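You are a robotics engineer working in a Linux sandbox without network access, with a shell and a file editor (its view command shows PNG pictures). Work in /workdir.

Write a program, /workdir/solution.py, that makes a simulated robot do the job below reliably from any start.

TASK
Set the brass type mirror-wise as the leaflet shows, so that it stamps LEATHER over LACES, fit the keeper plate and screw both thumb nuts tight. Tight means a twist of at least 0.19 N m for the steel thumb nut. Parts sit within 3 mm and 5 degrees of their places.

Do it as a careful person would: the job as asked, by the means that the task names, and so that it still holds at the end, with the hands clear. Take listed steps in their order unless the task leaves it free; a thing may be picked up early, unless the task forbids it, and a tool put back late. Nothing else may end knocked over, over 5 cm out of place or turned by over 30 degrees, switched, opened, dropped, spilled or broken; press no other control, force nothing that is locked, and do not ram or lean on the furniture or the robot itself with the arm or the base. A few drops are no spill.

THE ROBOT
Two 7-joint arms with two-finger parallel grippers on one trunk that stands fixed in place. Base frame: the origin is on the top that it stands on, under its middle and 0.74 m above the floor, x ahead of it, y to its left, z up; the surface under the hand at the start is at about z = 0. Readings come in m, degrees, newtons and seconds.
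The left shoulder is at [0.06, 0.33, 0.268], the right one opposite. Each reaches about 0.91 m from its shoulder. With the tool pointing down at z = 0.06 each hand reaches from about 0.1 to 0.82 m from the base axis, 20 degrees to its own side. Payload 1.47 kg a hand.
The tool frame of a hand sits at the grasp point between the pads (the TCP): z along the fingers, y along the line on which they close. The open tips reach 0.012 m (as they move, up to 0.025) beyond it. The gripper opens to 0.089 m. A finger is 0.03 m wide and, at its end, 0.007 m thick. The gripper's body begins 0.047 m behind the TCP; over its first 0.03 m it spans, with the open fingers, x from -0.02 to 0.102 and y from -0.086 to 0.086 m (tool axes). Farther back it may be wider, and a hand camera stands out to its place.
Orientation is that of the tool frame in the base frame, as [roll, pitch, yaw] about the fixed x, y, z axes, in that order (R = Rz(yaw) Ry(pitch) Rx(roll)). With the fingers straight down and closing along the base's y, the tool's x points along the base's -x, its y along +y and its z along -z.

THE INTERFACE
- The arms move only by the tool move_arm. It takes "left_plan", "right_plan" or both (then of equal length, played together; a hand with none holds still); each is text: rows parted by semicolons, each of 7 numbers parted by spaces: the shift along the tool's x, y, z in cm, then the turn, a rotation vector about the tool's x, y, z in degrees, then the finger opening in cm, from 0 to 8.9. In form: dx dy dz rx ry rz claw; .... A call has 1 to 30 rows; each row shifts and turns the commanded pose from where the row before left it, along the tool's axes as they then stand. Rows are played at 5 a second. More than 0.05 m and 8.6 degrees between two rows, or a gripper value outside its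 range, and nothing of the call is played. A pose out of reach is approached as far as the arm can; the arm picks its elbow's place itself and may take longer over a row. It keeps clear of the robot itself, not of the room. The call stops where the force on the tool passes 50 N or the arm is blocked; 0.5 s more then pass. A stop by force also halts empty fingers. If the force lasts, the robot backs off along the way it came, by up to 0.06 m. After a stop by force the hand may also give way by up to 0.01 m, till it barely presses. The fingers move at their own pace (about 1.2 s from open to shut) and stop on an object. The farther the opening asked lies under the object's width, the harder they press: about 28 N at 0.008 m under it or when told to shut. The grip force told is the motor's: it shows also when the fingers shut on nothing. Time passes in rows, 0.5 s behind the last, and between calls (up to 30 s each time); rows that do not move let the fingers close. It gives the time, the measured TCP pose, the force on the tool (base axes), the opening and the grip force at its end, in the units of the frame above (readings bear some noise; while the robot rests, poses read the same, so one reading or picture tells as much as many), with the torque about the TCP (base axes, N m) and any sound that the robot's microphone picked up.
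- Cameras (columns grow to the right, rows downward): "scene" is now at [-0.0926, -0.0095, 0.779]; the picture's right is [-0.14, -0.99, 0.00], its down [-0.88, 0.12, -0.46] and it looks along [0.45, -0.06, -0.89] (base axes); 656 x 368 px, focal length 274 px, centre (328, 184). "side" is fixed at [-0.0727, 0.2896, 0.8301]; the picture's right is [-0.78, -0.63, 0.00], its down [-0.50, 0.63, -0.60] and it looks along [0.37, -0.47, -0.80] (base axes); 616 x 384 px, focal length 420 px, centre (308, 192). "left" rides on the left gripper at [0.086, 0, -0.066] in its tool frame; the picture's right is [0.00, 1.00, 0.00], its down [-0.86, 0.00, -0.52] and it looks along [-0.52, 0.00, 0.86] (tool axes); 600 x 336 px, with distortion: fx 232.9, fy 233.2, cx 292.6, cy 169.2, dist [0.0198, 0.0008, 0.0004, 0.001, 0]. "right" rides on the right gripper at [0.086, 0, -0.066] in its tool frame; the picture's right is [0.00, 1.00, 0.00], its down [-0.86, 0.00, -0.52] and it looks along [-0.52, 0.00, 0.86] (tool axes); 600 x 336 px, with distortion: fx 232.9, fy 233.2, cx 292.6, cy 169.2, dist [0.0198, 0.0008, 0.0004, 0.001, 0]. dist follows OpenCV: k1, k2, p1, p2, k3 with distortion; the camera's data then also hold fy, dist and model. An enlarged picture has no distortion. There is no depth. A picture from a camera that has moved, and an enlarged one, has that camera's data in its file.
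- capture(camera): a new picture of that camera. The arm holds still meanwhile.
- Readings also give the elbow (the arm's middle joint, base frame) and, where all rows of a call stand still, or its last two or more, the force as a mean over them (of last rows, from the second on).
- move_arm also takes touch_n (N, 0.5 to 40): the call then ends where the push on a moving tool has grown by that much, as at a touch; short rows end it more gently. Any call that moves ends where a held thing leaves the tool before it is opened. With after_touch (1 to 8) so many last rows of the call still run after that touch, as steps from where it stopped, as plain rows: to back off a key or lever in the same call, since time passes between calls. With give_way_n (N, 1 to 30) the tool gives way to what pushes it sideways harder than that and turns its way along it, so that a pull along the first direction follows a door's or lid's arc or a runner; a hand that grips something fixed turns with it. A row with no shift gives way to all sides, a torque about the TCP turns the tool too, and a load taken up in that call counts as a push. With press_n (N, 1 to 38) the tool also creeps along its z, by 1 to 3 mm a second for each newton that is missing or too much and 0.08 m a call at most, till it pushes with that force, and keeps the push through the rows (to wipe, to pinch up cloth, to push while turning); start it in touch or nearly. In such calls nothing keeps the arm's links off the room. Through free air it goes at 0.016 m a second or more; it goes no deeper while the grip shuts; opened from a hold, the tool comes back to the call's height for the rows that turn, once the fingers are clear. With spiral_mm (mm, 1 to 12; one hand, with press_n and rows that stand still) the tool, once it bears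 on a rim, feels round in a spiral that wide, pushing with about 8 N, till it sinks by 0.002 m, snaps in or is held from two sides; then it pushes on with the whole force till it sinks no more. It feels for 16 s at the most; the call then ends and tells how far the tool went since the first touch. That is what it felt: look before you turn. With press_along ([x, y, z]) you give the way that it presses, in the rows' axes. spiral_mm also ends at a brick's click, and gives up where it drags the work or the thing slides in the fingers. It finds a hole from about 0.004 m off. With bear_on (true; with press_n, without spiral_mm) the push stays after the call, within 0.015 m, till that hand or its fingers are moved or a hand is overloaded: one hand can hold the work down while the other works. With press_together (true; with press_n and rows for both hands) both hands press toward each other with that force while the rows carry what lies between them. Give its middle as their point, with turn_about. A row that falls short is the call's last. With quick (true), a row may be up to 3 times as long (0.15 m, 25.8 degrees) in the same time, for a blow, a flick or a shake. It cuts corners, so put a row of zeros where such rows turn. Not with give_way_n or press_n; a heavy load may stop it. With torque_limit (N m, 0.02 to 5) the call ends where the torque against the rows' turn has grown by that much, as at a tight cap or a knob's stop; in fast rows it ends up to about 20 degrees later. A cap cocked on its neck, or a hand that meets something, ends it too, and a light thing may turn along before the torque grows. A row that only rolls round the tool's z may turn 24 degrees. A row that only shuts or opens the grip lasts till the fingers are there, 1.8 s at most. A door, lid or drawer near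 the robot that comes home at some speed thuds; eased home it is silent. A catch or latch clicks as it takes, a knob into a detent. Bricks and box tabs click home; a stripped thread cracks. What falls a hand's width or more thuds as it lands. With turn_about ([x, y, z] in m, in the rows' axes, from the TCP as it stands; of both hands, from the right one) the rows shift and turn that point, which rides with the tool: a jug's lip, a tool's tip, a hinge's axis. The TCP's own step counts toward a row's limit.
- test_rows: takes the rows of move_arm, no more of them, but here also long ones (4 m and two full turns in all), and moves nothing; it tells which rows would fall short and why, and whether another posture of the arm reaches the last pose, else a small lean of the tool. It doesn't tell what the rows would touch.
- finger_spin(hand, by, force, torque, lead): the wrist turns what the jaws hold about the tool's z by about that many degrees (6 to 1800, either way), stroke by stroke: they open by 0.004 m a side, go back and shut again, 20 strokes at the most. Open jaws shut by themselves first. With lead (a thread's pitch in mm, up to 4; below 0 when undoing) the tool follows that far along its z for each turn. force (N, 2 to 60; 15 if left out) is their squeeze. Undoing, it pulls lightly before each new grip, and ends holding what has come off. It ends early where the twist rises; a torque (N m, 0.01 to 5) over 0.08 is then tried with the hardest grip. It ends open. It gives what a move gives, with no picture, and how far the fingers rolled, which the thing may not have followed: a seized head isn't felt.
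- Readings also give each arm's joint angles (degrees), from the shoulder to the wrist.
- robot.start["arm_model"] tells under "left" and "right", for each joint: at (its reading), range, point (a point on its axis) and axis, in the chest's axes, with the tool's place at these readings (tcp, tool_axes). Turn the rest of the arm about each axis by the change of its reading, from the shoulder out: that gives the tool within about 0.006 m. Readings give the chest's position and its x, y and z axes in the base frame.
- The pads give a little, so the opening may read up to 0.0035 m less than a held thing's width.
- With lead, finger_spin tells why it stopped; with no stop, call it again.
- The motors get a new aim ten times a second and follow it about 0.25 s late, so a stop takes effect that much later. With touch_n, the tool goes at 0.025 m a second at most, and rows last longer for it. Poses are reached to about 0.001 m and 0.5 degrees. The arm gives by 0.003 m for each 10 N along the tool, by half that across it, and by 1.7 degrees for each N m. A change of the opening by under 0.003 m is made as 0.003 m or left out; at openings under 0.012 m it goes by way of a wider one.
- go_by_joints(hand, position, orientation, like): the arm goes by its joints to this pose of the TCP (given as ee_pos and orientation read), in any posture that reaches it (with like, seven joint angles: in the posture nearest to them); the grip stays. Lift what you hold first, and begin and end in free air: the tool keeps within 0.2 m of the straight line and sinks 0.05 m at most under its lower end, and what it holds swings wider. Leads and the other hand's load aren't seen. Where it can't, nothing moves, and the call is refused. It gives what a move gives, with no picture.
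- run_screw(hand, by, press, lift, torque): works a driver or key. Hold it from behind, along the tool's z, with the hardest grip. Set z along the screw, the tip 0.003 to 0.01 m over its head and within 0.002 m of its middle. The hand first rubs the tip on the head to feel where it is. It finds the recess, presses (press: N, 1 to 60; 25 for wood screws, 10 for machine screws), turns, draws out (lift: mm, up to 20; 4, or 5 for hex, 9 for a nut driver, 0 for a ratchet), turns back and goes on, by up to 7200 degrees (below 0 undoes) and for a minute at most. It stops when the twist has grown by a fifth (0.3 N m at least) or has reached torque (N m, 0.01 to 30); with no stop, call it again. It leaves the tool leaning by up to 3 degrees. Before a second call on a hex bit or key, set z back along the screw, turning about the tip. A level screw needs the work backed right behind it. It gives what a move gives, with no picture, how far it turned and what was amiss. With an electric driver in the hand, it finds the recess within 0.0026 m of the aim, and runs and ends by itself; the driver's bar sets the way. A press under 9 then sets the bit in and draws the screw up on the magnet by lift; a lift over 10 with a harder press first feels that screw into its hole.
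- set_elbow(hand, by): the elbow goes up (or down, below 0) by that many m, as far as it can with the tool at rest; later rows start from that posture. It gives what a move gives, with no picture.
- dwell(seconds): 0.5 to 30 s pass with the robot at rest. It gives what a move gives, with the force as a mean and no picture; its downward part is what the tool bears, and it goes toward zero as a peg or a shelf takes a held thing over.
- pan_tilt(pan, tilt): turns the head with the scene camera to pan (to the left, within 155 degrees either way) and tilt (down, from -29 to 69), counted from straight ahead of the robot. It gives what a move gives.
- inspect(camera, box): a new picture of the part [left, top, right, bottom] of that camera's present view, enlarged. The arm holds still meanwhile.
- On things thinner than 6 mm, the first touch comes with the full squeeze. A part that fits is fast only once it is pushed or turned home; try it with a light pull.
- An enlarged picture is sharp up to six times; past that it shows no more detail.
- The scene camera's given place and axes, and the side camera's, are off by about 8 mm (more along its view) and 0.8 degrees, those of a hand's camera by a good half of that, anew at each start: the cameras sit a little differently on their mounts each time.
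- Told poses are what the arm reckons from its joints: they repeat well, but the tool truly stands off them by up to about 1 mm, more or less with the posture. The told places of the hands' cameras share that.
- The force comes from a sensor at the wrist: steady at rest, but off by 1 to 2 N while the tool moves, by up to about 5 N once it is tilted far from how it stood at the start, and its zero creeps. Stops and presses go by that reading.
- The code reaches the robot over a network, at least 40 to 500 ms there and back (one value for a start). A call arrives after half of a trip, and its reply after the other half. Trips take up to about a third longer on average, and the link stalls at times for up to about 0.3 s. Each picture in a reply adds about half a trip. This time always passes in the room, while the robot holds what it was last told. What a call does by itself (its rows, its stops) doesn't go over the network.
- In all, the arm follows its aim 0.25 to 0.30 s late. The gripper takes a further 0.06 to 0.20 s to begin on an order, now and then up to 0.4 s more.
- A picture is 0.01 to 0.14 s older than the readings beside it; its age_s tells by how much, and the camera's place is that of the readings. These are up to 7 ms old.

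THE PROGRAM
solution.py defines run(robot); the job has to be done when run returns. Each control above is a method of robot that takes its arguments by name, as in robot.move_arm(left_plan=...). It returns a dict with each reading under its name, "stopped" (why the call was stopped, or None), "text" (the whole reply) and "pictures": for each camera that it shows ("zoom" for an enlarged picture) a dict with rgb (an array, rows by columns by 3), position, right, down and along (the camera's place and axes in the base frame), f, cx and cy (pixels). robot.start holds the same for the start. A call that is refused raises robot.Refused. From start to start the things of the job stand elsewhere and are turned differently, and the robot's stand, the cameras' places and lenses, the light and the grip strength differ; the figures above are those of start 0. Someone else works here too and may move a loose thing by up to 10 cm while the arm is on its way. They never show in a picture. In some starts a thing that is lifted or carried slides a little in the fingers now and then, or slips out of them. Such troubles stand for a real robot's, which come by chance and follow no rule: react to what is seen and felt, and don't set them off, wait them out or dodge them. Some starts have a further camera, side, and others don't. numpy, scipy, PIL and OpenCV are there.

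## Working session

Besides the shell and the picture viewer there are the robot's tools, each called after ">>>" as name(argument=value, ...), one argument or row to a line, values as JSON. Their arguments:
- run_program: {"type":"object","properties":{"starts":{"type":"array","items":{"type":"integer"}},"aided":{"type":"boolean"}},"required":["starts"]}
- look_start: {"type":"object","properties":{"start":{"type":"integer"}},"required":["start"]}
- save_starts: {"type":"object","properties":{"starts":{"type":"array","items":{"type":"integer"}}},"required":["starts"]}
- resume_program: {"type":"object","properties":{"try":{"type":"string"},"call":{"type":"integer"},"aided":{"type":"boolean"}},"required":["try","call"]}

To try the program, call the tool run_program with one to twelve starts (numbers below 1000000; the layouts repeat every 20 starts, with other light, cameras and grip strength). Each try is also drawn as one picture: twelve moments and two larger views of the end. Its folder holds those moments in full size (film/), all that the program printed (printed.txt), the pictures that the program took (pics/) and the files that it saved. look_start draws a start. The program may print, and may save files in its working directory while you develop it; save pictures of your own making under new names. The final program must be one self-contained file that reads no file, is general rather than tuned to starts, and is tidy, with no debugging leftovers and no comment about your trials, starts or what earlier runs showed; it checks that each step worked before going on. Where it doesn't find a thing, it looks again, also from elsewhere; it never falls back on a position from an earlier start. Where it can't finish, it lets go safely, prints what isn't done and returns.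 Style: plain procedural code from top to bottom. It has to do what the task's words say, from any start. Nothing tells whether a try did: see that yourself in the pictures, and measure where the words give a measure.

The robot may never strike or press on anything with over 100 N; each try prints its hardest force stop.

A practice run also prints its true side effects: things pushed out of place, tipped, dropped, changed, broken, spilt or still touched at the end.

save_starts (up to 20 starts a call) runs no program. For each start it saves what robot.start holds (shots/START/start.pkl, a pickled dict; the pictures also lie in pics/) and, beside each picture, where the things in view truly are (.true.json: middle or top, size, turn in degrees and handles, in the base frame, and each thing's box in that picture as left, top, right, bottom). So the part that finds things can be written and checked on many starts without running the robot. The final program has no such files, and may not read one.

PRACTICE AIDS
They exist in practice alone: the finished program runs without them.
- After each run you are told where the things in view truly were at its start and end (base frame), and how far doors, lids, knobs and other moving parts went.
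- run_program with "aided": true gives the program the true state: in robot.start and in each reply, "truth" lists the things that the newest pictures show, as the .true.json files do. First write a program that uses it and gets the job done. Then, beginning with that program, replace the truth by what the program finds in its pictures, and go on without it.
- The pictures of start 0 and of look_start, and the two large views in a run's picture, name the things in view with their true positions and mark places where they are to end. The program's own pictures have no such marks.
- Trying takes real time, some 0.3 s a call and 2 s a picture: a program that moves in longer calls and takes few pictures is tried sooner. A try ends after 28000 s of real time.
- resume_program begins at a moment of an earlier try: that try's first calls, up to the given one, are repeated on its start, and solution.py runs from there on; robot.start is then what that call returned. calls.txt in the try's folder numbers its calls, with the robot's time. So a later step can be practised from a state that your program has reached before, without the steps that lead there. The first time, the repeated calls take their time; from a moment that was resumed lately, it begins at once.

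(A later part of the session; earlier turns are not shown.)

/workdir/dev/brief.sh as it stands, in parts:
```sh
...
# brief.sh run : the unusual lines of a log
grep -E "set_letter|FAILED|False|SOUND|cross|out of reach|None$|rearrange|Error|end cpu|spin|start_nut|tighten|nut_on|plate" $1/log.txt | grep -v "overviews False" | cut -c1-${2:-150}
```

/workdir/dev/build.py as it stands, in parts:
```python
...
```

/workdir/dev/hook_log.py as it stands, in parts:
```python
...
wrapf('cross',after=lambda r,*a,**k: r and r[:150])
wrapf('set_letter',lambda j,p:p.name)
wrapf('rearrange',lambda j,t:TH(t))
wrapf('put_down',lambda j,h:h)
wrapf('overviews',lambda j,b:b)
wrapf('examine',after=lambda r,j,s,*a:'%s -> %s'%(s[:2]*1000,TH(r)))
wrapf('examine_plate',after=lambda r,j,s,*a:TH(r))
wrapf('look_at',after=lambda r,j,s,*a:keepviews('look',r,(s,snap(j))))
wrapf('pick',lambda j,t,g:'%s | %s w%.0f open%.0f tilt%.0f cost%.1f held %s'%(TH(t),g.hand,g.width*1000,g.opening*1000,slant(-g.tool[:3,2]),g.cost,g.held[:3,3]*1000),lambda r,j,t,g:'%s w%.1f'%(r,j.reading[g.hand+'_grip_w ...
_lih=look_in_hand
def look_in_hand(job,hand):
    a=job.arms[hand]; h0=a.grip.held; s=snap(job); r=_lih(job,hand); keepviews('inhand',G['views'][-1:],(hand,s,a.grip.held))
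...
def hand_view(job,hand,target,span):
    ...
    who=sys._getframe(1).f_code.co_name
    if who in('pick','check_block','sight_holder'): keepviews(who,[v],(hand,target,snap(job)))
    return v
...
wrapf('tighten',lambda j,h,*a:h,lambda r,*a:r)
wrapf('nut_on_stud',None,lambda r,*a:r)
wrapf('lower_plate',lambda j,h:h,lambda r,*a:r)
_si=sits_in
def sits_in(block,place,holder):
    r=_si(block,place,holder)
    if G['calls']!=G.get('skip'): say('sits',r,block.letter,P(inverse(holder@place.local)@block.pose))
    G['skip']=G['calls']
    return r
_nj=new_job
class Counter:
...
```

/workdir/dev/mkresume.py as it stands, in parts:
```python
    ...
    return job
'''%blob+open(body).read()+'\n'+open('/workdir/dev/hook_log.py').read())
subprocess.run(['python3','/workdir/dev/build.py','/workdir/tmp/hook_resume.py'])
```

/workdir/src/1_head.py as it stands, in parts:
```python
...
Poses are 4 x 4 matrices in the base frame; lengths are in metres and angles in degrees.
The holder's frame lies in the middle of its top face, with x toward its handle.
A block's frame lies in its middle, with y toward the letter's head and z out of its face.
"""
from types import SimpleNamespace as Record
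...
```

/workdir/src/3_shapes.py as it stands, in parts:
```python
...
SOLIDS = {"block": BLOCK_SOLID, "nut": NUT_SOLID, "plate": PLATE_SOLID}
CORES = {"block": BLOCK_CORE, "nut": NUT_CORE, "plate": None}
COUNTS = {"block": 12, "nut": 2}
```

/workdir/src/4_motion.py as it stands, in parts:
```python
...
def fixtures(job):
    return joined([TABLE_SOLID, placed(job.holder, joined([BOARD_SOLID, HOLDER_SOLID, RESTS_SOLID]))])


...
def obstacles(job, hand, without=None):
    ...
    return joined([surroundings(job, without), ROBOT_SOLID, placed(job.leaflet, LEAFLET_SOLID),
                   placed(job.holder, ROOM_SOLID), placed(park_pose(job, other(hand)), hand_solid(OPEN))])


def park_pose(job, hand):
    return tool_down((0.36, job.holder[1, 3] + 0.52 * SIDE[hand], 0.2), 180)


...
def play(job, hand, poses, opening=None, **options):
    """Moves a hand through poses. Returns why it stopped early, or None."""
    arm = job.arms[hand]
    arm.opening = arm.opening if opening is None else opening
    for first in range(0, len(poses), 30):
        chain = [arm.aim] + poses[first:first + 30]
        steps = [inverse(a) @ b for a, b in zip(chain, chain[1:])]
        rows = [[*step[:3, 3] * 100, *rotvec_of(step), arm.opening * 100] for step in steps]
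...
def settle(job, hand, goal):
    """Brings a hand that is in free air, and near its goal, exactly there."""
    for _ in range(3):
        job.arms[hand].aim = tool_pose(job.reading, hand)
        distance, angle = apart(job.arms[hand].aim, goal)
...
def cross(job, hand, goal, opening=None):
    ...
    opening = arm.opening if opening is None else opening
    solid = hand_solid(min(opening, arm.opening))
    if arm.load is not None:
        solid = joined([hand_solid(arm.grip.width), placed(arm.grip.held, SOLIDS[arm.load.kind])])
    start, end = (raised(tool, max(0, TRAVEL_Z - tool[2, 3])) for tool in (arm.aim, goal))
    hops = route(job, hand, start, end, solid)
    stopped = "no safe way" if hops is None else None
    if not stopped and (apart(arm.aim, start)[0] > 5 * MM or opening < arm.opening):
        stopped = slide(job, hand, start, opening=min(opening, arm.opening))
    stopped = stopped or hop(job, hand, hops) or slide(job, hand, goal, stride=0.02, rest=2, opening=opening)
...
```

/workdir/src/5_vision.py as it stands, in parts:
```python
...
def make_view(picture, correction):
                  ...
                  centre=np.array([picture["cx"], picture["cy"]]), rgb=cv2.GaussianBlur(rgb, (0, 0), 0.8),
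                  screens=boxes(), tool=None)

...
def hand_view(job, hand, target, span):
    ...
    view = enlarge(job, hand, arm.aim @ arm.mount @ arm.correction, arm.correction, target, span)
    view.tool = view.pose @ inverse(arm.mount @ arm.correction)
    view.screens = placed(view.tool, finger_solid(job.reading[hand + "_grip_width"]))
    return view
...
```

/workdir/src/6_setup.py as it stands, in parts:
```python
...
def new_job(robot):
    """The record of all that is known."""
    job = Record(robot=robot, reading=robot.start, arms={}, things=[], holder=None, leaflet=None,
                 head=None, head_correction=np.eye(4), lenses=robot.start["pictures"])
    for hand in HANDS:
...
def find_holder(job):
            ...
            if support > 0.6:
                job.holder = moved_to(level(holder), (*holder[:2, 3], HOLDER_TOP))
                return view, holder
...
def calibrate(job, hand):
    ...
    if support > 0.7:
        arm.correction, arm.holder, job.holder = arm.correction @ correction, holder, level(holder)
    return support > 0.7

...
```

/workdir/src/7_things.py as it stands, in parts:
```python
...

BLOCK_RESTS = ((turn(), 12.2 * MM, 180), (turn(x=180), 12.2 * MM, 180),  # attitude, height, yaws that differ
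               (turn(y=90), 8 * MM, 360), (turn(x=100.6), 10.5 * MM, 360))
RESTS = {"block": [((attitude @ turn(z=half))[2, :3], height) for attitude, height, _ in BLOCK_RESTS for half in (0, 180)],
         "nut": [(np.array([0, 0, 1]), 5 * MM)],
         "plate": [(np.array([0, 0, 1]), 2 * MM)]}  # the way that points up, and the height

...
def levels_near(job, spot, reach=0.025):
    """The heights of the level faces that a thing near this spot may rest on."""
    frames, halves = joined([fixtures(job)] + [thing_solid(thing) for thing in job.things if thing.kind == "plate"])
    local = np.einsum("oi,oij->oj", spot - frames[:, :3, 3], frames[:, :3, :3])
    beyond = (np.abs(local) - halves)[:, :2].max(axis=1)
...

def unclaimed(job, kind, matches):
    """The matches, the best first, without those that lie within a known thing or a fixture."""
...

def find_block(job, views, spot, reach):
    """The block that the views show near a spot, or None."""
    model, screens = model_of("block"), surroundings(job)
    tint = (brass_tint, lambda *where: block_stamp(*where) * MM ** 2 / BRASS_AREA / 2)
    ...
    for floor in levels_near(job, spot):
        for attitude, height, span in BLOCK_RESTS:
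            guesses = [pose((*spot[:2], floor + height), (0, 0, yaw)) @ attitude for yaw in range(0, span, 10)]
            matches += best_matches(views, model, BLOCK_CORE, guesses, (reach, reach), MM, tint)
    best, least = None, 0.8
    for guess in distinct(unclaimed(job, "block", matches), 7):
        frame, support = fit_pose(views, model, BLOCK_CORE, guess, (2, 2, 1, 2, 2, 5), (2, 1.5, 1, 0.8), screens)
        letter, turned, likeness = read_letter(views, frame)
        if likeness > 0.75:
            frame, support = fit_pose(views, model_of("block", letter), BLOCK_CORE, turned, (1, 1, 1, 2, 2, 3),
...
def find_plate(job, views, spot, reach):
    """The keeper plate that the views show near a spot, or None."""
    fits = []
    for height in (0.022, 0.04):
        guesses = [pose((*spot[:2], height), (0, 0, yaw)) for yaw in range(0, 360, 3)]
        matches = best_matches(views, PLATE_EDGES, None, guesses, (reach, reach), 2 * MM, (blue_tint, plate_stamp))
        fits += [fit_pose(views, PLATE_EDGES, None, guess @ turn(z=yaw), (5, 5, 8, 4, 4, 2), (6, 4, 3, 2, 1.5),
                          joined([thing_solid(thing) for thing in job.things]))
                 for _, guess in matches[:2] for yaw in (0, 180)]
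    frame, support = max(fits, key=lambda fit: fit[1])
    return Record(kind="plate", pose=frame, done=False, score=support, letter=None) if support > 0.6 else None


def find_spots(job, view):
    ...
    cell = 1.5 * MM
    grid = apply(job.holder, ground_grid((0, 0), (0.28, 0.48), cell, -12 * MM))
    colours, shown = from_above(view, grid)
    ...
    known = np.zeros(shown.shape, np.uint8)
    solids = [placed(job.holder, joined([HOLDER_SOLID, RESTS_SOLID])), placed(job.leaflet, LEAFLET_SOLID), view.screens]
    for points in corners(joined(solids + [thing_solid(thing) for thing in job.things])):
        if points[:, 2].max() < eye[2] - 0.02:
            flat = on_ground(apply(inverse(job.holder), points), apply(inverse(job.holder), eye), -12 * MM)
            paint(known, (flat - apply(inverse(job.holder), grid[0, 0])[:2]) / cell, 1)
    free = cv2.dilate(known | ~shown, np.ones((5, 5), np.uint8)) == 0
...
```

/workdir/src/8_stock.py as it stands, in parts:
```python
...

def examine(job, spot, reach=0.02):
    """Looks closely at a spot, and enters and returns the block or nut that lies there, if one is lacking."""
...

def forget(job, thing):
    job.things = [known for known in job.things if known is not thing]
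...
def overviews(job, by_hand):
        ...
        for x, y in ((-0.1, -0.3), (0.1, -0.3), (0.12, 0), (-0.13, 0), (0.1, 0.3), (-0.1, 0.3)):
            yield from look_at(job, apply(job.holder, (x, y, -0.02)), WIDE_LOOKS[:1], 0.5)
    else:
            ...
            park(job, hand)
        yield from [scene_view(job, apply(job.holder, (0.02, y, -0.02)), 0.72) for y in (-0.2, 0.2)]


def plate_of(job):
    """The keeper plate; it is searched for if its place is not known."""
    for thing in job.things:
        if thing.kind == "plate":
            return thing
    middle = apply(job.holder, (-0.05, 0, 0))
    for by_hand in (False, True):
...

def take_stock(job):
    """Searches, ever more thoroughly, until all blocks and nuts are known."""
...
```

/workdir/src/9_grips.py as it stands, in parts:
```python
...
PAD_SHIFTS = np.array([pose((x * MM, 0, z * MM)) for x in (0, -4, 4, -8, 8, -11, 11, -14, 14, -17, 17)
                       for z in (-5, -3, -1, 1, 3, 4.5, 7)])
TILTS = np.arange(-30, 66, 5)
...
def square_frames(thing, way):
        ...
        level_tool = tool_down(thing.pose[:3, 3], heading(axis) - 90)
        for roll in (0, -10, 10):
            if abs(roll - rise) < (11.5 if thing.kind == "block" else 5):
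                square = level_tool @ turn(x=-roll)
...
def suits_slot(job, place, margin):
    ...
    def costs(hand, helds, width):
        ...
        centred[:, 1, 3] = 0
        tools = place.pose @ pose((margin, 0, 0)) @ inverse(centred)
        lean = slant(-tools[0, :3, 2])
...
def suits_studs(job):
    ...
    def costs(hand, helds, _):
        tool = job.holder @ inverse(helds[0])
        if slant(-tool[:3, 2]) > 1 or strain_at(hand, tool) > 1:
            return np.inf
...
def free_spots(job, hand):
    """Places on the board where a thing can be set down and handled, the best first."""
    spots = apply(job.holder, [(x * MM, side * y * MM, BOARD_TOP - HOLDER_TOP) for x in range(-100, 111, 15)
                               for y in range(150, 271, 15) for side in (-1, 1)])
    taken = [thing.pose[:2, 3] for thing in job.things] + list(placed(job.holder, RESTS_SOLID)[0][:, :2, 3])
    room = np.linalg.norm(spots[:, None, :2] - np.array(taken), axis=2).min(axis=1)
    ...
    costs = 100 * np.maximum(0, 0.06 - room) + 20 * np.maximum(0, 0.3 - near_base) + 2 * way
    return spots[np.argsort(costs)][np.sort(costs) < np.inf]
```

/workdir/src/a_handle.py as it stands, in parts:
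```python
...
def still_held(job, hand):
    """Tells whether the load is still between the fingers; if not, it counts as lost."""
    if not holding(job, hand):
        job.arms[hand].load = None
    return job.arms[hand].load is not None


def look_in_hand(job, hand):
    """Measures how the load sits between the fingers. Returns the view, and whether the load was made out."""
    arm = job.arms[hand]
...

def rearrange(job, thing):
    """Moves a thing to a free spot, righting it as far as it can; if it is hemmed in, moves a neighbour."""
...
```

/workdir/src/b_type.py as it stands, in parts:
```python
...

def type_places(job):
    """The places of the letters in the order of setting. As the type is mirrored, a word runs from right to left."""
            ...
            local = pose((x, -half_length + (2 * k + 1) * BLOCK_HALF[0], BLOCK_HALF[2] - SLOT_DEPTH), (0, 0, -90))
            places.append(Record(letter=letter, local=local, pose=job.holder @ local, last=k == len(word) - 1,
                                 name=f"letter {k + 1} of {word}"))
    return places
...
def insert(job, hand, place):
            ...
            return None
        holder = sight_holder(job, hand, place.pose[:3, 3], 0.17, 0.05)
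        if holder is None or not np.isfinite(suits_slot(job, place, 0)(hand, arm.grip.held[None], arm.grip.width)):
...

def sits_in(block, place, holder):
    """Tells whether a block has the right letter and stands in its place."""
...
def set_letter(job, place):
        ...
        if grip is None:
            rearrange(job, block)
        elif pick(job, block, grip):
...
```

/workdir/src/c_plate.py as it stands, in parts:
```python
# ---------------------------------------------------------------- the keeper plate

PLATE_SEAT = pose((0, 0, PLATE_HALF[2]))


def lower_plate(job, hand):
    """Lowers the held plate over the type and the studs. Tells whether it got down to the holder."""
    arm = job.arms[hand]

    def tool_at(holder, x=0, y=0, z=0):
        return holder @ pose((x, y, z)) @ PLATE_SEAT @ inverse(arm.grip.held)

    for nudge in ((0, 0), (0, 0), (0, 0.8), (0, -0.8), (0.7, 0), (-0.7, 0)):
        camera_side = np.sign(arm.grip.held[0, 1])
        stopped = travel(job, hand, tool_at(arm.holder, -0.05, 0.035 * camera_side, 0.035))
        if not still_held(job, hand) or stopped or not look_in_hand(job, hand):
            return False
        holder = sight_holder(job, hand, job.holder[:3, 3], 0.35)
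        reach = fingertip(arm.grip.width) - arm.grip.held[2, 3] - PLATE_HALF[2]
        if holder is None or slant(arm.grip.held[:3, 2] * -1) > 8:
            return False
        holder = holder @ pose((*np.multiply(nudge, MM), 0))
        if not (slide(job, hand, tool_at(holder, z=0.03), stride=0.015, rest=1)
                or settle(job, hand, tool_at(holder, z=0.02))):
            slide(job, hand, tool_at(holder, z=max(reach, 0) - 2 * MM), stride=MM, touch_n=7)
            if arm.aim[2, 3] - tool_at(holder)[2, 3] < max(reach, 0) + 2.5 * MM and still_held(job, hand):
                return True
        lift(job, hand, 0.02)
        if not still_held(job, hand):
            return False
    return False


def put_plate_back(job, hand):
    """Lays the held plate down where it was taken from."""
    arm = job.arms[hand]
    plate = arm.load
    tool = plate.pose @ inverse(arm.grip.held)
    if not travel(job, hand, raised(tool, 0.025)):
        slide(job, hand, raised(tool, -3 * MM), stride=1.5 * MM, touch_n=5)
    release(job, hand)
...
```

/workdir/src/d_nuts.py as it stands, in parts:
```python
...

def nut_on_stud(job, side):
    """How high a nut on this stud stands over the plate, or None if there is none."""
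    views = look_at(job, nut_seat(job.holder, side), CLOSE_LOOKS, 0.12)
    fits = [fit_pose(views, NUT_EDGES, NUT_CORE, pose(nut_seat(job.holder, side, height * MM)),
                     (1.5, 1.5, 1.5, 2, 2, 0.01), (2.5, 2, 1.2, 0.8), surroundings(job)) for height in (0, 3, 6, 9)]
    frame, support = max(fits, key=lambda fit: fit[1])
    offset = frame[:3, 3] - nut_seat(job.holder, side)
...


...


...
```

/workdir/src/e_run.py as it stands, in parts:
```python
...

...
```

View /workdir/runs/018_start4/film.png

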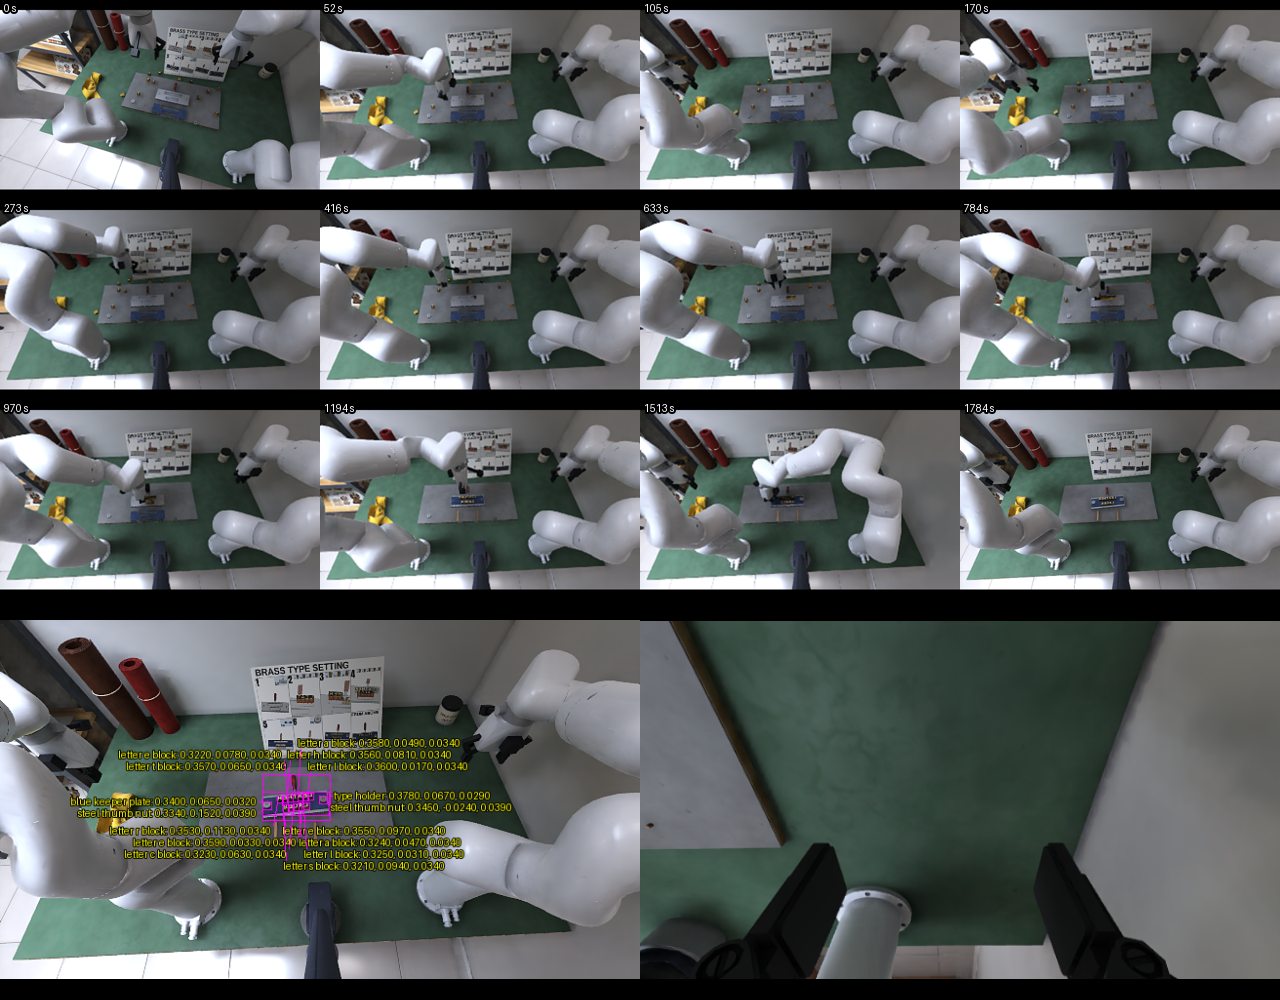

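```bash
cd /workdir && cp -r src tmp/src_ctx4a
python3 - <<'E'
def sub(f,*pairs):
    s=open('src/'+f).read()
    for a,b in zip(pairs[::2],pairs[1::2]):
        assert s.count(a)==1,(f,a,s.count(a))
        s=s.replace(a,b)
    open('src/'+f,'w').write(s)
sub('1_head.py',"""The holder's frame lies in the middle of its top face, with x toward its handle.
""","""The holder's frame lies in the middle of its top face, with x toward its handle.
The bench's frame is where the holder's was when it was first seen.
""")
sub('4_motion.py',
"""    return joined([TABLE_SOLID, placed(job.holder, joined([BOARD_SOLID, HOLDER_SOLID, RESTS_SOLID]))])""",
"""    return joined([TABLE_SOLID, placed(job.bench, joined([BOARD_SOLID, RESTS_SOLID])),
                   placed(job.holder, HOLDER_SOLID)])""",
"placed(job.holder, ROOM_SOLID)","placed(job.bench, ROOM_SOLID)",
"job.holder[1, 3] + 0.52","job.bench[1, 3] + 0.52",
'''    solid = hand_solid(min(opening, arm.opening))
    if arm.load is not None:
        solid = joined([hand_solid(arm.grip.width), placed(arm.grip.held, SOLIDS[arm.load.kind])])
    start, end = (raised(tool, max(0, TRAVEL_Z - tool[2, 3])) for tool in (arm.aim, goal))
''','''    solid = hand_solid(min(opening, arm.opening))
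    if arm.load is not None:
        solid = joined([hand_solid(arm.grip.width), placed(arm.grip.held, SOLIDS[arm.load.kind])])
        direct = between(arm.aim, goal, stride=0.02)
        if len(direct) < 7 and clearance(direct, solid, obstacles(job, hand)).min() > 0.012:
            return slide(job, hand, goal, stride=0.02, rest=2)
    start, end = (raised(tool, max(0, TRAVEL_Z - tool[2, 3])) for tool in (arm.aim, goal))
''')
sub('5_vision.py',"screens=boxes(), tool=None)","screens=boxes(), tool=None, hand=None)",
"    view.tool = view.pose @ inverse(arm.mount @ arm.correction)\n","    view.hand, view.tool = hand, view.pose @ inverse(arm.mount @ arm.correction)\n")
sub('6_setup.py',
"""things=[], holder=None, leaflet=None,
                 head=None,""","""things=[], places=type_places(), lost_at=None,
                 holder=None, bench=None, leaflet=None,
                 head=None,""",
"                job.holder = moved_to(level(holder)","                job.holder = job.bench = moved_to(level(holder)",
"        arm.correction, arm.holder, job.holder = arm.correction @ correction, holder, level(holder)\n",
"        arm.correction, arm.holder = arm.correction @ correction, holder\n        job.holder = job.bench = level(holder)\n")
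sub('7_things.py',
'''    frames, halves = joined([fixtures(job)] + [thing_solid(thing) for thing in job.things if thing.kind == "plate"])
''','''    bearers = [thing for thing in job.things if thing.done or thing.kind == "plate"]
    frames, halves = joined([fixtures(job)] + [placed(thing.pose, HULLS[thing.kind]) for thing in bearers])
''',
'''BLOCK_RESTS = ((turn(), 12.2 * MM, 180), (turn(x=180), 12.2 * MM, 180),  # attitude, height, yaws that differ
               (turn(y=90), 8 * MM, 360), (turn(x=100.6), 10.5 * MM, 360))
''','''BLOCK_RESTS = ((turn(), 12.2 * MM, 180), (turn(x=180), 12.2 * MM, 180),  # attitude, height, yaws that differ
               (turn(y=90), 8 * MM, 360), (turn(x=100.6), 10.5 * MM, 360))
BLOCK_LEANS = [(attitude, -corners(placed(attitude, BLOCK_SOLID))[..., 2].min(), 360) for angle in range(15, 180, 15)
               for attitude in (turn(x=angle), turn(y=angle), turn(x=90) @ turn(z=angle))]
''',
'''def find_block(job, views, spot, reach):
    """The block that the views show near a spot, or None."""
''','''def find_block(job, views, spot, reach, rests):
    """The block that the views show near a spot, lying in one of the given ways, or None."""
''',
"in BLOCK_RESTS:\n            guesses","in rests:\n            guesses",
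'''    best, least = None, 0.8
    for guess in distinct(unclaimed(job, "block", matches), 7):
        frame, support = fit_pose(views, model, BLOCK_CORE, guess, (2, 2, 1, 2, 2, 5), (2, 1.5, 1, 0.8), screens)
''','''    best, least = None, 0.8
    spread = (2, 2, 1, 2, 2, 5) if rests is BLOCK_RESTS else (2, 2, 2, 6, 6, 6)
    for guess in distinct(unclaimed(job, "block", matches), 7 if rests is BLOCK_RESTS else 14):
        frame, support = fit_pose(views, model, BLOCK_CORE, guess, spread, (2, 1.5, 1, 0.8), screens)
''',
'''    fits = []
    for height in (0.022, 0.04):
        guesses = [pose((*spot[:2], height), (0, 0, yaw)) for yaw in range(0, 360, 3)]
        matches = best_matches(views, PLATE_EDGES, None, guesses, (reach, reach), 2 * MM, (blue_tint, plate_stamp))
        fits += [fit_pose(views, PLATE_EDGES, None, guess @ turn(z=yaw), (5, 5, 8, 4, 4, 2), (6, 4, 3, 2, 1.5),
                          joined([thing_solid(thing) for thing in job.things]))
                 for _, guess in matches[:2] for yaw in (0, 180)]
    frame, support = max(fits, key=lambda fit: fit[1])
    return Record(kind="plate", pose=frame, done=False, score=support, letter=None) if support > 0.6 else None
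''','''    screens = joined([thing_solid(thing) for thing in job.things])
    fits = []
    for height, rolls in ((0.022, (0,)), (0.04, (0,)), (0.032, (-25, -12, 12, 25)), (0.048, (-12, 0, 12))):
        guesses = [pose((*spot[:2], height), (0, 0, yaw)) @ turn(y=roll) for yaw in range(0, 360, 3) for roll in rolls]
        matches = best_matches(views, PLATE_EDGES, None, guesses, (reach, reach), 2 * MM, (blue_tint, plate_stamp))
        fits += [fit_pose(views, PLATE_EDGES, None, guess @ turn(z=yaw), (5, 5, 8, 6, 6, 2), (6, 4, 3, 2, 1.5), screens)
                 for _, guess in matches[:2] for yaw in (0, 180)]
        frame, support = max(fits, key=lambda fit: fit[1])
        if support > 0.85:
            break
    if support < 0.6:
        return None
    return Record(kind="plate", pose=at_rest(job, "plate", frame), done=False, score=support, letter=None)
''',
"grid = apply(job.holder, ground_grid((0, 0), (0.28, 0.48)","grid = apply(job.bench, ground_grid((0, 0), (0.28, 0.48)",
'''    solids = [placed(job.holder, joined([HOLDER_SOLID, RESTS_SOLID])), placed(job.leaflet, LEAFLET_SOLID), view.screens]
''','''    solids = [placed(job.holder, HOLDER_SOLID), placed(job.bench, RESTS_SOLID), placed(job.leaflet, LEAFLET_SOLID),
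              view.screens]
''',
'''apply(inverse(job.holder), points), apply(inverse(job.holder), eye), -12 * MM)
            paint(known, (flat - apply(inverse(job.holder), grid''','''apply(inverse(job.bench), points), apply(inverse(job.bench), eye), -12 * MM)
            paint(known, (flat - apply(inverse(job.bench), grid''')
sub('3_shapes.py','''CORES = {''','''HULLS = {"block": boxes((-8, 8, -9, 9, -12.2, 12.2)), "nut": boxes((-12, 12, -12, 12, -5, 5)), "plate": PLATE_SOLID}
CORES = {''')
s=open('src/8_stock.py').read()
a=s.index('def examine(job'); b=s.index('def forget(')
s=s[:a]+'''def identify(job, views, spot, reach):
    """The block or nut that the views show near a spot, or None."""
    found = find_block(job, views, spot, reach, BLOCK_RESTS)
    if found is None or found.score < 1:
        rivals = [found, find_nut(job, views, spot, reach)]
        if rivals[1] is None and max(brass_near(job, view, spot, reach) for view in views) > BRASS_AREA / 2:
            rivals.append(find_block(job, views, spot, reach, BLOCK_LEANS))
        found = max(filter(None, rivals), key=lambda thing: thing.score, default=None)
    return found


def examine(job, spot, reach=0.02):
    """Looks closely at a spot, and enters and returns the block or nut that lies there, if one is lacking."""
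    views = look_at(job, spot, CLOSE_LOOKS, 0.08 + 2 * reach)
    thing = identify(job, views, spot, reach) if views else None
    if thing is None or thing.kind not in lacking(job):
        return None
    job.things.append(thing)
    return thing


'''+s[b:]
s=s.replace("look_at(job, apply(job.holder, (x, y, -0.02))","look_at(job, apply(job.bench, (x, y, -0.02))").replace("scene_view(job, apply(job.holder, (0.02","scene_view(job, apply(job.bench, (0.02").replace("middle = apply(job.holder, (-0.05","middle = apply(job.bench, (-0.05")
a=s.index('def take_stock(')
s=s[:a]+'''def likely_spots(job):
    """Places to look for what is lacking, as (place, reach), from the likely to the far-fetched."""
    if job.lost_at is not None:
        spot, job.lost_at = job.lost_at, None
        yield np.array([*spot[:2], 0.025]), 0.035
    for by_hand, least in ((False, 0.33), (False, 0.33), (None, None), (True, 0.33), (False, 0.14), (True, 0.2)):
        if by_hand is None:  # the wide views don't tell what lies on the holder or on the plate
            for frame in (job.holder, plate_of(job).pose):
                yield from ((apply(frame, (0, y, 0.005)), 0.04) for y in (-0.075, 0, 0.075))
            continue
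        visited = []
        for view in overviews(job, by_hand):
            spots = [spot for weight, spot in find_spots(job, view) if weight > least]
            count = len(lacking(job))
            for spot in sorted(spots[:count], key=lambda place: place[1]) + spots[count:]:
                known = [thing.pose[:3, 3] for thing in job.things] + visited
                if all(np.hypot(*(spot - place)[:2]) > 0.016 for place in known):
                    visited.append(spot)
                    yield spot, 0.02


def take_stock(job, *kinds):
    """Searches, ever more thoroughly, until all things of these kinds are known."""
    spots = likely_spots(job)
    while set(kinds) & set(lacking(job)):
        spot = next(spots, None)
        if spot is None:
            return
        examine(job, *spot)


def track_holder(job):
    """Looks whether the holder has been shifted; if so, all that is set in it has gone along."""
    views = look_at(job, job.holder[:3, 3], WIDE_LOOKS, 0.42)
    if not views:
        return
    known = job.arms[views[0].hand].holder
    guesses = [known @ turn(z=yaw) for yaw in range(-40, 41, 2)]
    guess = best_matches(views, np.vstack([HOLDER_OUTLINE, HOLDER_HANDLE]), None, guesses, (0.11, 0.11), 2 * MM)[0][1]
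    screens = joined([thing_solid(thing) for thing in job.things if not thing.done])
    seen, support = max((fit_pose(views, HOLDER_OUTLINE, None, start, (3, 3, 0.01, 0.01, 0.01, 2), (4, 3, 2, 1.2), screens)
                         for start in (known, guess)), key=lambda fit: fit[1])
    distance, angle = apart(known, seen)
    if support > 0.7 and (distance > MM or angle > 0.5):
        step = seen @ inverse(known)
        job.holder = step @ job.holder
        for arm in job.arms.values():
            arm.holder = step @ arm.holder
        for thing in job.things:
            thing.pose = step @ thing.pose if thing.done else thing.pose


'''
open('src/8_stock.py','w').write(s)
sub('7_things.py','''def unclaimed(''','''def brass_near(job, view, spot, reach):
    """The area of brass that a view shows around a spot, apart from the known things."""
    grid = ground_grid(spot, (reach + 0.012,) * 2, MM, spot[2])
    colours, shown = from_above(view, grid)
    known = joined([placed(job.bench, RESTS_SOLID)] + [thing_solid(t) for t in job.things if t.kind == "block"])
    beyond = view.pose[:3, 3] + 1.5 * (grid.reshape(-1, 3) - view.pose[:3, 3])
    free = ~hidden(beyond, view.pose[:3, 3], known, -MM).reshape(shown.shape)
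    return (np.maximum(brass_tint(view, colours), 0) * shown * free).sum() * MM ** 2


def unclaimed(''')
sub('9_grips.py',"(-5, -3, -1, 1, 3, 4.5, 7)","(-5, -3, -1, 0.7, 3, 4.5, 7)",
'''        for roll in (0, -10, 10):
            if abs(roll - rise) < (11.5 if thing.kind == "block" else 5):''','''        for roll in (0, -10, 10, -20, 20, -30, 30):
            if abs(roll - rise) < (5.5 if thing.kind == "nut" else 11.5):''',
"tools = place.pose @ pose((margin","tools = job.holder @ place.local @ pose((margin",
"if slant(-tool[:3, 2]) > 1 or","if slant(-tool[:3, 2]) > 3 or",
"spots = apply(job.holder, [","spots = apply(job.bench, [","list(placed(job.holder, RESTS_SOLID)","list(placed(job.bench, RESTS_SOLID)",
"    return spots[np.argsort(costs)][np.sort(costs) < np.inf]","    return spots[np.argsort(costs)]")
sub('a_handle.py','''    if not holding(job, hand):
        job.arms[hand].load = None
    return job.arms[hand].load is not None
''','''    arm = job.arms[hand]
    if arm.load is not None and not holding(job, hand):
        arm.load, job.lost_at = None, apply(tool_pose(job.reading, hand), arm.grip.held[:3, 3])
    return arm.load is not None
''','''    """Measures how the load sits between the fingers. Returns the view, and whether the load was made out."""''',
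'''    """Measures how the load sits between the fingers. Tells whether it was made out."""''')
s=open('src/a_handle.py').read()
a=s.index('def rearrange(')
s=s[:a]+'''def way_out(job, thing):
    """The level shift that brings a thing farthest from all that stands beside it."""
    frames, halves = joined([surroundings(job, thing), placed(job.leaflet, LEAFLET_SOLID)])
    beside = corners((frames, halves))[..., 2].max(axis=1) > corners(thing_solid(thing))[..., 2].min() + 2 * MM

    def room(shift):
        path = [pose(shift * part) @ thing.pose for part in (0.1, 0.3, 0.6, 1)]
        gaps = clearance(path, SOLIDS[thing.kind], (frames[beside], halves[beside]), 0.03)
        return gaps.sum() + 5 * min(gaps.min(), 0)
    return max((turn(z=angle)[:3, 0] * 0.03 for angle in range(0, 360, 15)), key=room)


def drag(job, thing):
    """Draws a thing that no hand can grip out into the open, under the tips of the shut fingers."""
    shift, points = way_out(job, thing), corners(thing_solid(thing)).reshape(-1, 3)
    top = points[points[:, 2] > points[:, 2].max() - 3 * MM].mean(axis=0)
    top = thing.pose[:3, 3] if thing.kind == "plate" else top
    options = []
    for hand in HANDS:
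        avoid = obstacles(job, hand, thing)
        for yaw, tilt, x in ((y, t, x) for y in range(0, 360, 15) for t in (0, 20, -20) for x in (0, -9, 9)):
            tool = tool_down(top, yaw, tilt) @ pose((x * MM, 0, -fingertip(0)))
            strain = max(strain_at(hand, raised(tool, height)) for height in (0, 0.08))
            gap = clearance([tool, pose(shift) @ tool], hand_solid(0), avoid, 5 * MM).min() if strain < 1 else 0
            if gap > MM:
                options.append((hand_cost(job, hand, tool, strain) + abs(tilt) / 5 + abs(x) / 9 - gap / MM, hand, tool))
    if not options:
        raise RuntimeError(f"no hand can get at a {thing.kind}")
    _, hand, tool = min(options, key=lambda option: option[0])
    arm = job.arms[hand]
    if not travel(job, hand, raised(tool, 0.03), 0):
        if slide(job, hand, raised(tool, -5 * MM), stride=1.5 * MM, touch_n=3):
            slide(job, hand, pose(shift) @ arm.aim, stride=1.5 * MM, press_n=4)
            thing.pose = pose(shift / 2) @ thing.pose
        lift(job, hand)
    arm.setbacks.append(tool)
    look_again(job, thing)


def rearrange(job, thing):
    """Moves a thing to a free spot, righting it as far as it can. If it is hemmed in, makes room round it."""
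    movers = [known for known in job.things
              if not known.done and known.kind != "plate" and apart(known.pose, thing.pose)[0] < 0.07]
    for mover in sorted(movers, key=lambda known: apart(known.pose, thing.pose)[0]):
        grip = plan_grip(job, mover, suits_laying(mover.kind))
        if grip is not None:
            if pick(job, mover, grip):
                put_down(job, grip.hand)
            return
    drag(job, thing)


'''
open('src/a_handle.py','w').write(s)

s=open('src/b_type.py').read()
s=s.replace("def type_places(job):","def type_places():").replace("""pose=job.holder @ local, last=k == len(word) - 1,
                                 name""","""word=word, last=k == len(word) - 1, block=None, tries=0,
                                 name""")
s=s.replace("sight_holder(job, hand, place.pose[:3, 3], 0.17, 0.05)","sight_holder(job, hand, (job.holder @ place.local)[:3, 3], 0.17, 0.05)")
s=s.replace("    for _ in range(3):\n        holder, gap = arm.holder","    for _ in range(2):\n        holder, gap = arm.holder")
a=s.index('def sits_in(')
s=s[:a]+'''def sits_in(views, place, holder):
    """Tells whether the views show the right letter standing in a place."""
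    nominal = holder @ place.local
    frame, support = fit_pose(views, LETTER_EDGES[place.letter], None, nominal, (1.5, 1.5, 0.3, 1, 1, 2),
                              (2, 1.2, 0.8, 0.5))
    letter, frame, likeness = read_letter(views, frame)
    distance, angle = apart(frame, nominal)
    return support > 0.6 and likeness > 0.7 and letter == place.letter and distance < 2.7 * MM and angle < 4


def review_type(job):
    """Looks over the letters set so far. From a faulty one on, a row counts as loose. Tells whether all are sound."""
    track_holder(job)
    faulty = [place for place in job.places if place.block is not None]
    for spot in ((0, 0, 0.016), (0, -0.03, 0.016), (0, 0.03, 0.016)):
        views = look_at(job, apply(job.holder, spot), CLOSE_LOOKS, 0.19) if faulty else []
        if views:
            holder, _ = fit_pose(views, HOLDER_OUTLINE, None, job.arms[views[0].hand].holder,
                                 (1, 1, 0.01, 0.01, 0.01, 0.3), (2, 1.2, 0.8), surroundings(job))
            faulty = [place for place in faulty if not sits_in(views, place, holder)]
    for place in job.places:
        if place.block and any(bad.word == place.word and bad.local[1, 3] <= place.local[1, 3] for bad in faulty):
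            place.block.done, place.block = False, None
    return not faulty


def stray_on_holder(job):
    """A loose block or nut that lies on the holder, the one nearest to the rows' open ends, or None."""
    strays = [(apply(inverse(job.holder), thing.pose[:3, 3]), thing) for thing in job.things
              if not thing.done and thing.kind != "plate"]
    strays = [(y + 10 * z, thing) for (x, y, z), thing in strays if abs(x) < 0.04 and abs(y) < 0.107]
    return max(strays, key=lambda stray: stray[0], default=(0, None))[1]


def next_block(job, letter):
    """The loose block that has this letter or, if none shows it, one whose face is hidden."""
    for _ in range(3):
        take_stock(job, "block")
        loose = [thing for thing in job.things if thing.kind == "block" and not thing.done]
        fitting = [block for block in loose if block.letter in (letter, None)]
        if fitting:
            return min(fitting, key=lambda block: (block.letter is None, round(slant(block.pose[:3, 2]) / 60),
                                                   apart(block.pose, job.holder)[0]))
        for block in loose:
            forget(job, block)
    raise RuntimeError(f"no block with the letter {letter} is to be found")


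def work_on(job, place):
    """Takes one step toward filling a place: clears the holder, rights the block or sets it."""
    block, grip = next_block(job, place.letter), None
    stray = stray_on_holder(job)
    if stray is None and block.letter and slant(block.pose[:3, 2]) < 8:
        grip = plan_grip(job, block, suits_slot(job, place, 2 * MM))
    if grip is None:
        rearrange(job, stray or block)
    elif pick(job, block, grip):
        holder = insert(job, grip.hand, place)
        if holder is None:
            put_down(job, grip.hand)
        else:
            release(job, grip.hand, 4 * MM)
            block.done, block.pose, place.block = True, job.holder @ place.local, block
            job.things.append(block)
            if sits_in([hand_view(job, grip.hand, block.pose[:3, 3], 0.09)], place, holder):
                return
        take_stock(job, "block")
        review_type(job)


def set_type(job):
    take_stock(job, "block", "nut")
    while True:
        place = next((place for place in job.places if place.block is None), None)
        if place is None:
            if review_type(job):
                return
        elif place.tries < 30:
            place.tries += 1
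            work_on(job, place)
        else:
            raise RuntimeError(f"{place.name} does not go into its place")


'''
open('src/b_type.py','w').write(s)

open('src/c_plate.py','w').write('''# ---------------------------------------------------------------- the keeper plate

PLATE_SEAT = pose((0, 0, PLATE_HALF[2]))
PLATE_REST = pose((-0.1, 0, -6 * MM))


def lower_plate(job, hand):
    """Lowers the held plate over the type and the studs. Tells whether it got down to the holder."""
    arm = job.arms[hand]

    def tool_at(x=0, y=0, z=0):
        return holder @ pose((x, y, z)) @ PLATE_SEAT @ inverse(arm.grip.held)

    def is_down():
        return job.reading[hand + "_ee_pos"][2] - tool_at()[2, 3] < reach + 2.5 * MM

    for _ in range(3):
        holder = arm.holder
        stopped = travel(job, hand, tool_at(-0.05, 0.035 * np.sign(arm.grip.held[0, 1]), 0.035))
        if not still_held(job, hand) or stopped or not look_in_hand(job, hand):
            return False
        holder = sight_holder(job, hand, job.holder[:3, 3], 0.35)
        if holder is None or slant(-arm.grip.held[:3, 2]) > 15:
            return False
        reach = max(0, (holder @ PLATE_SEAT)[2, 3] - PLATE_HALF[2]  # the fingers may stand out below the plate
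                    - corners(placed(tool_at(), finger_solid(arm.grip.width)))[..., 2].min())
        if not (slide(job, hand, tool_at(z=0.03), stride=0.015, rest=1) or settle(job, hand, tool_at(z=0.02))):
            slide(job, hand, tool_at(z=reach - 2 * MM), stride=MM, touch_n=7)
            if not is_down() and still_held(job, hand):
                feel_for_fit(job, hand)
            if is_down() and still_held(job, hand):
                return True
        if not still_held(job, hand):
            return False
        lift(job, hand, 0.025)
    return False


def put_plate_back(job, hand):
    """Lays the plate, if it is still held, down on its rails."""
    arm = job.arms[hand]
    if still_held(job, hand):
        yaw = 180 * round(heading((inverse(job.bench) @ arm.aim @ arm.grip.held)[:3, 0]) / 180)
        tool = job.bench @ PLATE_REST @ turn(z=yaw) @ inverse(arm.grip.held)
        travel(job, hand, raised(tool, 0.04))
    if still_held(job, hand):
        slide(job, hand, raised(arm.aim, tool[2, 3] - arm.aim[2, 3] - 0.012), stride=1.5 * MM, touch_n=5)
        release(job, hand)


def plate_seated(job, plate):
    offset = inverse(job.holder @ PLATE_SEAT) @ plate.pose
    return np.hypot(*offset[:2, 3]) < 3 * MM and offset[2, 3] < 1.8 * MM and np.linalg.norm(rotvec_of(offset)) < 1.5


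def fit_plate(job):
    for _ in range(12):
        plate = plate_of(job)
        if plate_seated(job, plate):
            plate.done, plate.pose = True, job.holder @ PLATE_SEAT
            return
        stray = stray_on_holder(job)
        grip = None if stray else plan_grip(job, plate, suits_studs(job))
        if grip is None:
            rearrange(job, stray or plate)
        elif pick(job, plate, grip):
            if lower_plate(job, grip.hand):
                release(job, grip.hand)
                examine_plate(job, job.holder[:3, 3])
            elif still_held(job, grip.hand):
                put_plate_back(job, grip.hand)
                examine_plate(job, (job.bench @ PLATE_REST)[:3, 3])
                set_type(job)
            track_holder(job)
    raise RuntimeError("the keeper plate does not go on")


''')
s=open('src/d_nuts.py').read()
a=s.index('def nut_on_stud(')
s=s[:a]+'''def nut_on_stud(job, side):
    """The nut that sits on a stud, or None."""
    views = look_at(job, nut_seat(job.holder, side), CLOSE_LOOKS, 0.12)
    fits = [fit_pose(views, NUT_EDGES, NUT_CORE, pose(nut_seat(job.holder, side, height * MM)),
                     (1.5, 1.5, 1.5, 4, 4, 0.01), (2.5, 2, 1.2, 0.8), surroundings(job)) for height in (0, 3, 6, 9)]
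    frame, support = max(fits, key=lambda fit: fit[1])
    if support < 0.65 or np.hypot(*(frame[:3, 3] - nut_seat(job.holder, side))[:2]) > 4 * MM:
        return None
    return Record(kind="nut", pose=frame, done=False, score=support, letter=None)


def return_to_nut(job, nut):
    """Puts the open fingers of the nearer hand round a nut on its stud. Returns that hand, or None."""
    middle = nut.pose[:3, 3]
    hand = min(HANDS, key=lambda name: np.linalg.norm(middle - shoulder(name)))
    tool = spinning_pose(moved_to(spinning_attitude(hand, middle), middle), nut_seat(job.holder, 0))
    stopped = (travel(job, hand, raised(tool, 0.035), SPINNING_OPENING) or settle(job, hand, raised(tool, 0.025))
               or slide(job, hand, tool, stride=2 * MM, touch_n=6))
    return None if stopped else hand


def bring_nut(job, side):
    """Takes one step toward getting a loose nut onto a stud. Returns the hand that holds it there, or None."""
    take_stock(job, "nut")
    loose = [thing for thing in job.things if thing.kind == "nut" and not thing.done]
    if not loose:
        raise RuntimeError("a thumb nut is not to be found")
    seat = nut_seat(job.holder, side)
    nut = stray_on_holder(job) or min(loose, key=lambda thing: -side * thing.pose[1, 3])
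    grip = plan_grip(job, nut, suits_spinning(seat))
    if grip is None:
        rearrange(job, nut)
    elif pick(job, nut, grip):
        if start_nut(job, grip.hand, side):
            return grip.hand
        put_down(job, grip.hand)
        track_holder(job)
    return None


def fit_nut(job, side):
    tight = False
    for _ in range(16):
        nut = nut_on_stud(job, side) if "nut" in lacking(job) else None
        height = np.inf if nut is None else nut.pose[2, 3] - nut_seat(job.holder, side)[2]
        if tight and height < 1.5 * MM:
            nut.done = True
            job.things.append(nut)
            return
        if nut is not None and height > 7.8 * MM:  # it only lies on the stud's end
            job.things.append(nut)
        hand = bring_nut(job, side) if height > 7.8 * MM else return_to_nut(job, nut)
        tight = hand is not None and tighten(job, hand, nut_seat(job.holder, side))
    raise RuntimeError("a thumb nut does not get tight")


'''
open('src/d_nuts.py','w').write(s)
open('src/e_run.py','w').write('''# ---------------------------------------------------------------- the job

def let_go(job, hand):
    """Sets down whatever a hand still holds, and takes the hand out of the way."""
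    arm = job.arms[hand]
    for lay_down in (put_plate_back if arm.load and arm.load.kind == "plate" else put_down, lower_here, park):
        try:
            if job.leaflet is not None and (lay_down is park or arm.load is not None):
                lay_down(job, hand)
        except (RuntimeError, job.robot.Refused) as trouble:
            print(f"The {hand} hand: {trouble}.")


def lower_here(job, hand):
    """Lowers the load straight down until it touches, and releases it."""
    arm = job.arms[hand]
    slide(job, hand, moved_to(arm.aim, (*arm.aim[:2, 3], 0.02)), stride=3 * MM, touch_n=4)
    release(job, hand)


def run(robot):
    job = new_job(robot)
    steps = [("finding the work", lambda: set_up(job)),
             ("setting the type", lambda: set_type(job)),
             ("fitting the keeper plate", lambda: fit_plate(job)),
             ("tightening the right thumb nut", lambda: fit_nut(job, -1)),
             ("tightening the left thumb nut", lambda: fit_nut(job, 1))]
    for k, (_, step) in enumerate(steps):
        try:
            step()
        except (RuntimeError, robot.Refused) as trouble:
            print(f"Stopped, as {trouble}. Not done: {', '.join(name for name, _ in steps[k:])}.")
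            break
    else:
        print("The type is set, the keeper plate is on and both thumb nuts are tight.")
    for hand in sorted(HANDS, key=lambda name: job.arms[name].load is None):
        let_go(job, hand)
''')
sub('b_type.py','''    take_stock(job, "block", "nut")
''','''    plate_of(job)
    take_stock(job, "block", "nut")
''')
E
python3 dev/build.py && python3 -m pyflakes solution.py 2>&1 | head; awk 'length>120{print FILENAME": "FNR}' src/*.py
```

```text
python3.13: No module named pyflakes
src/6_setup.py: 64
src/7_things.py: 7
src/7_things.py: 161
src/8_stock.py: 144
src/9_grips.py: 40
src/9_grips.py: 59
src/a_handle.py: 74
```

```bash
cd /workdir && cat > dev/sub.py <<'E'
def sub(f,*pairs):
    f=f if '/' in f else 'src/'+f
    s=open(f).read()
    for a,b in zip(pairs[::2],pairs[1::2]):
        assert s.count(a)==1,(f,a,s.count(a))
        s=s.replace(a,b)
    open(f,'w').write(s)
def redef(f,name,text):
    import re
    f=f if '/' in f else 'src/'+f
    s=open(f).read(); a=s.index('def %s('%name); m=re.search(r'\n\n\n(?=\S|$)|\Z',s[a:])
    open(f,'w').write(s[:a]+text.strip('\n')+(s[a+m.start():] or '\n'))
E
python3 - <<'E'
import sys; sys.path.insert(0,'dev')
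from sub import *
redef('c_plate.py','fit_plate','''
def fit_plate(job):
    for _ in range(12):
        plate = plate_of(job)
        if plate_seated(job, plate) and review_type(job):
            plate.done, plate.pose = True, job.holder @ PLATE_SEAT
            return
        ready = all(place.block for place in job.places) and stray_on_holder(job) is None
        grip = plan_grip(job, plate, suits_studs(job))
        if grip is None:
            rearrange(job, plate)
        elif pick(job, plate, grip):
            if ready and lower_plate(job, grip.hand):
                release(job, grip.hand)
                examine_plate(job, job.holder[:3, 3])
            elif still_held(job, grip.hand):
                put_plate_back(job, grip.hand)
                set_type(job)
    raise RuntimeError("the keeper plate does not go on")
''')
sub('b_type.py','''        if place is None:
            if review_type(job):
                return
        elif place.tries < 30:
            place.tries += 1
            work_on(job, place)
        else:
            raise RuntimeError(f"{place.name} does not go into its place")
''','''        if place is None and stray_on_holder(job) is None and review_type(job):
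            return
        place = place or job.places[-1]
        place.tries += 1
        if place.tries > 30:
            raise RuntimeError(f"{place.name} does not go into its place")
        if stray_on_holder(job) is not None:
            rearrange(job, stray_on_holder(job))
        else:
            work_on(job, place)
''','''    """Takes one step toward filling a place: clears the holder, rights the block or sets it."""
    block, grip = next_block(job, place.letter), None
    stray = stray_on_holder(job)
    if stray is None and block.letter and''','''    """Takes one step toward filling a place: rights the block for it, or sets it."""
    block, grip = next_block(job, place.letter), None
    if block.letter and''',"rearrange(job, stray or block)","rearrange(job, block)")
sub('b_type.py','''        if stray_on_holder(job) is not None:
            rearrange(job, stray_on_holder(job))
        else:
''','''        take_stock(job, "block")
        if stray_on_holder(job) is not None:
            rearrange(job, stray_on_holder(job))
        elif place.block is None:
''')
sub('dev/hook_log.py',"wrapf('set_letter',lambda j,p:p.name)","wrapf('work_on',lambda j,p:p.name)\nwrapf('review_type',lambda j:'',lambda r,j:r)\nwrapf('drag',lambda j,t:TH(t))\nwrapf('track_holder',None,lambda r,j:P(inverse(j.bench)@j.holder))",
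"wrapf('nut_on_stud',None,lambda r,*a:r)","wrapf('nut_on_stud',None,lambda r,*a:TH(r))",
"""def sits_in(block,place,holder):
    r=_si(block,place,holder)
    if G['calls']!=G.get('skip'): say('sits',r,block.letter,P(inverse(holder@place.local)@block.pose))
    G['skip']=G['calls']
    return r
""","""_rl=read_letter
def read_letter(*a):
    G['rl']=_rl(*a); return G['rl']
def sits_in(views,place,holder):
    r=_si(views,place,holder); l,f,k=G['rl']
    say('sits',r,place.letter,l,'like %.2f sup %.2f'%(k,G['sup']),P(inverse(holder@place.local)@f))
    return r
""","('pick','check_block','sight_holder')","('pick','work_on','sight_holder')",
"wrapf('overviews',lambda j,b:b)\n","wrapf('overviews',lambda j,b:b)\n_sh=still_held\ndef still_held(job,hand):\n    had=job.arms[hand].load; r=_sh(job,hand)\n    if had and not r: say('LOST',had.kind,job.lost_at*1000)\n    return r\n",
"def run(robot):\n","def print(*a):\n    say('PRINT',*a); __import__('builtins').print(*a)\ndef run(robot):\n")
sub('dev/brief.sh','set_letter|','LOST|FAULT|PRINT|drag|spiral|','|spin|start_nut|tighten|nut_on|plate','|= tighten|nut_on|= examine_plate','rearrange|','')
E
cat > dev/hook_fault.py <<'E'
import random
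_cross0=cross; RND=random.Random(); FAULT={'block':0.3,'nut':0.4,'plate':0.6}; NF={'block':0,'nut':0,'plate':0}; MAXF={'block':7,'nut':3,'plate':2}
def cross(job,hand,goal,opening=None):
    arm=job.arms[hand]
    if arm.load is None or RND.random()>FAULT[arm.load.kind] or NF[arm.load.kind]>=MAXF[arm.load.kind]: return _cross0(job,hand,goal,opening)
    kind=arm.load.kind; NF[kind]+=1
    u=RND.choice([RND.random(),0.75+0.25*RND.random(),1.0]); a,b=arm.aim[:3,3],goal[:3,3]
    p=a+(b-a)*u+[RND.gauss(0,.008),RND.gauss(0,.008),0]; p[2]=(max(TRAVEL_Z,b[2]) if u<1 and kind!='plate' else b[2])
    _cross0(job,hand,moved_to(goal,p))
    say('FAULT drop',kind,'u %.2f'%u,apply(inverse(job.holder),p)*1000)
    set_grip(job,hand,arm.grip.width+0.012); play(job,hand,[arm.aim]*2); set_grip(job,hand,arm.grip.width-0.008)
    return 'it left the tool'
E
python3 dev/build.py dev/hook_log.py
```

```text
(no output)
```

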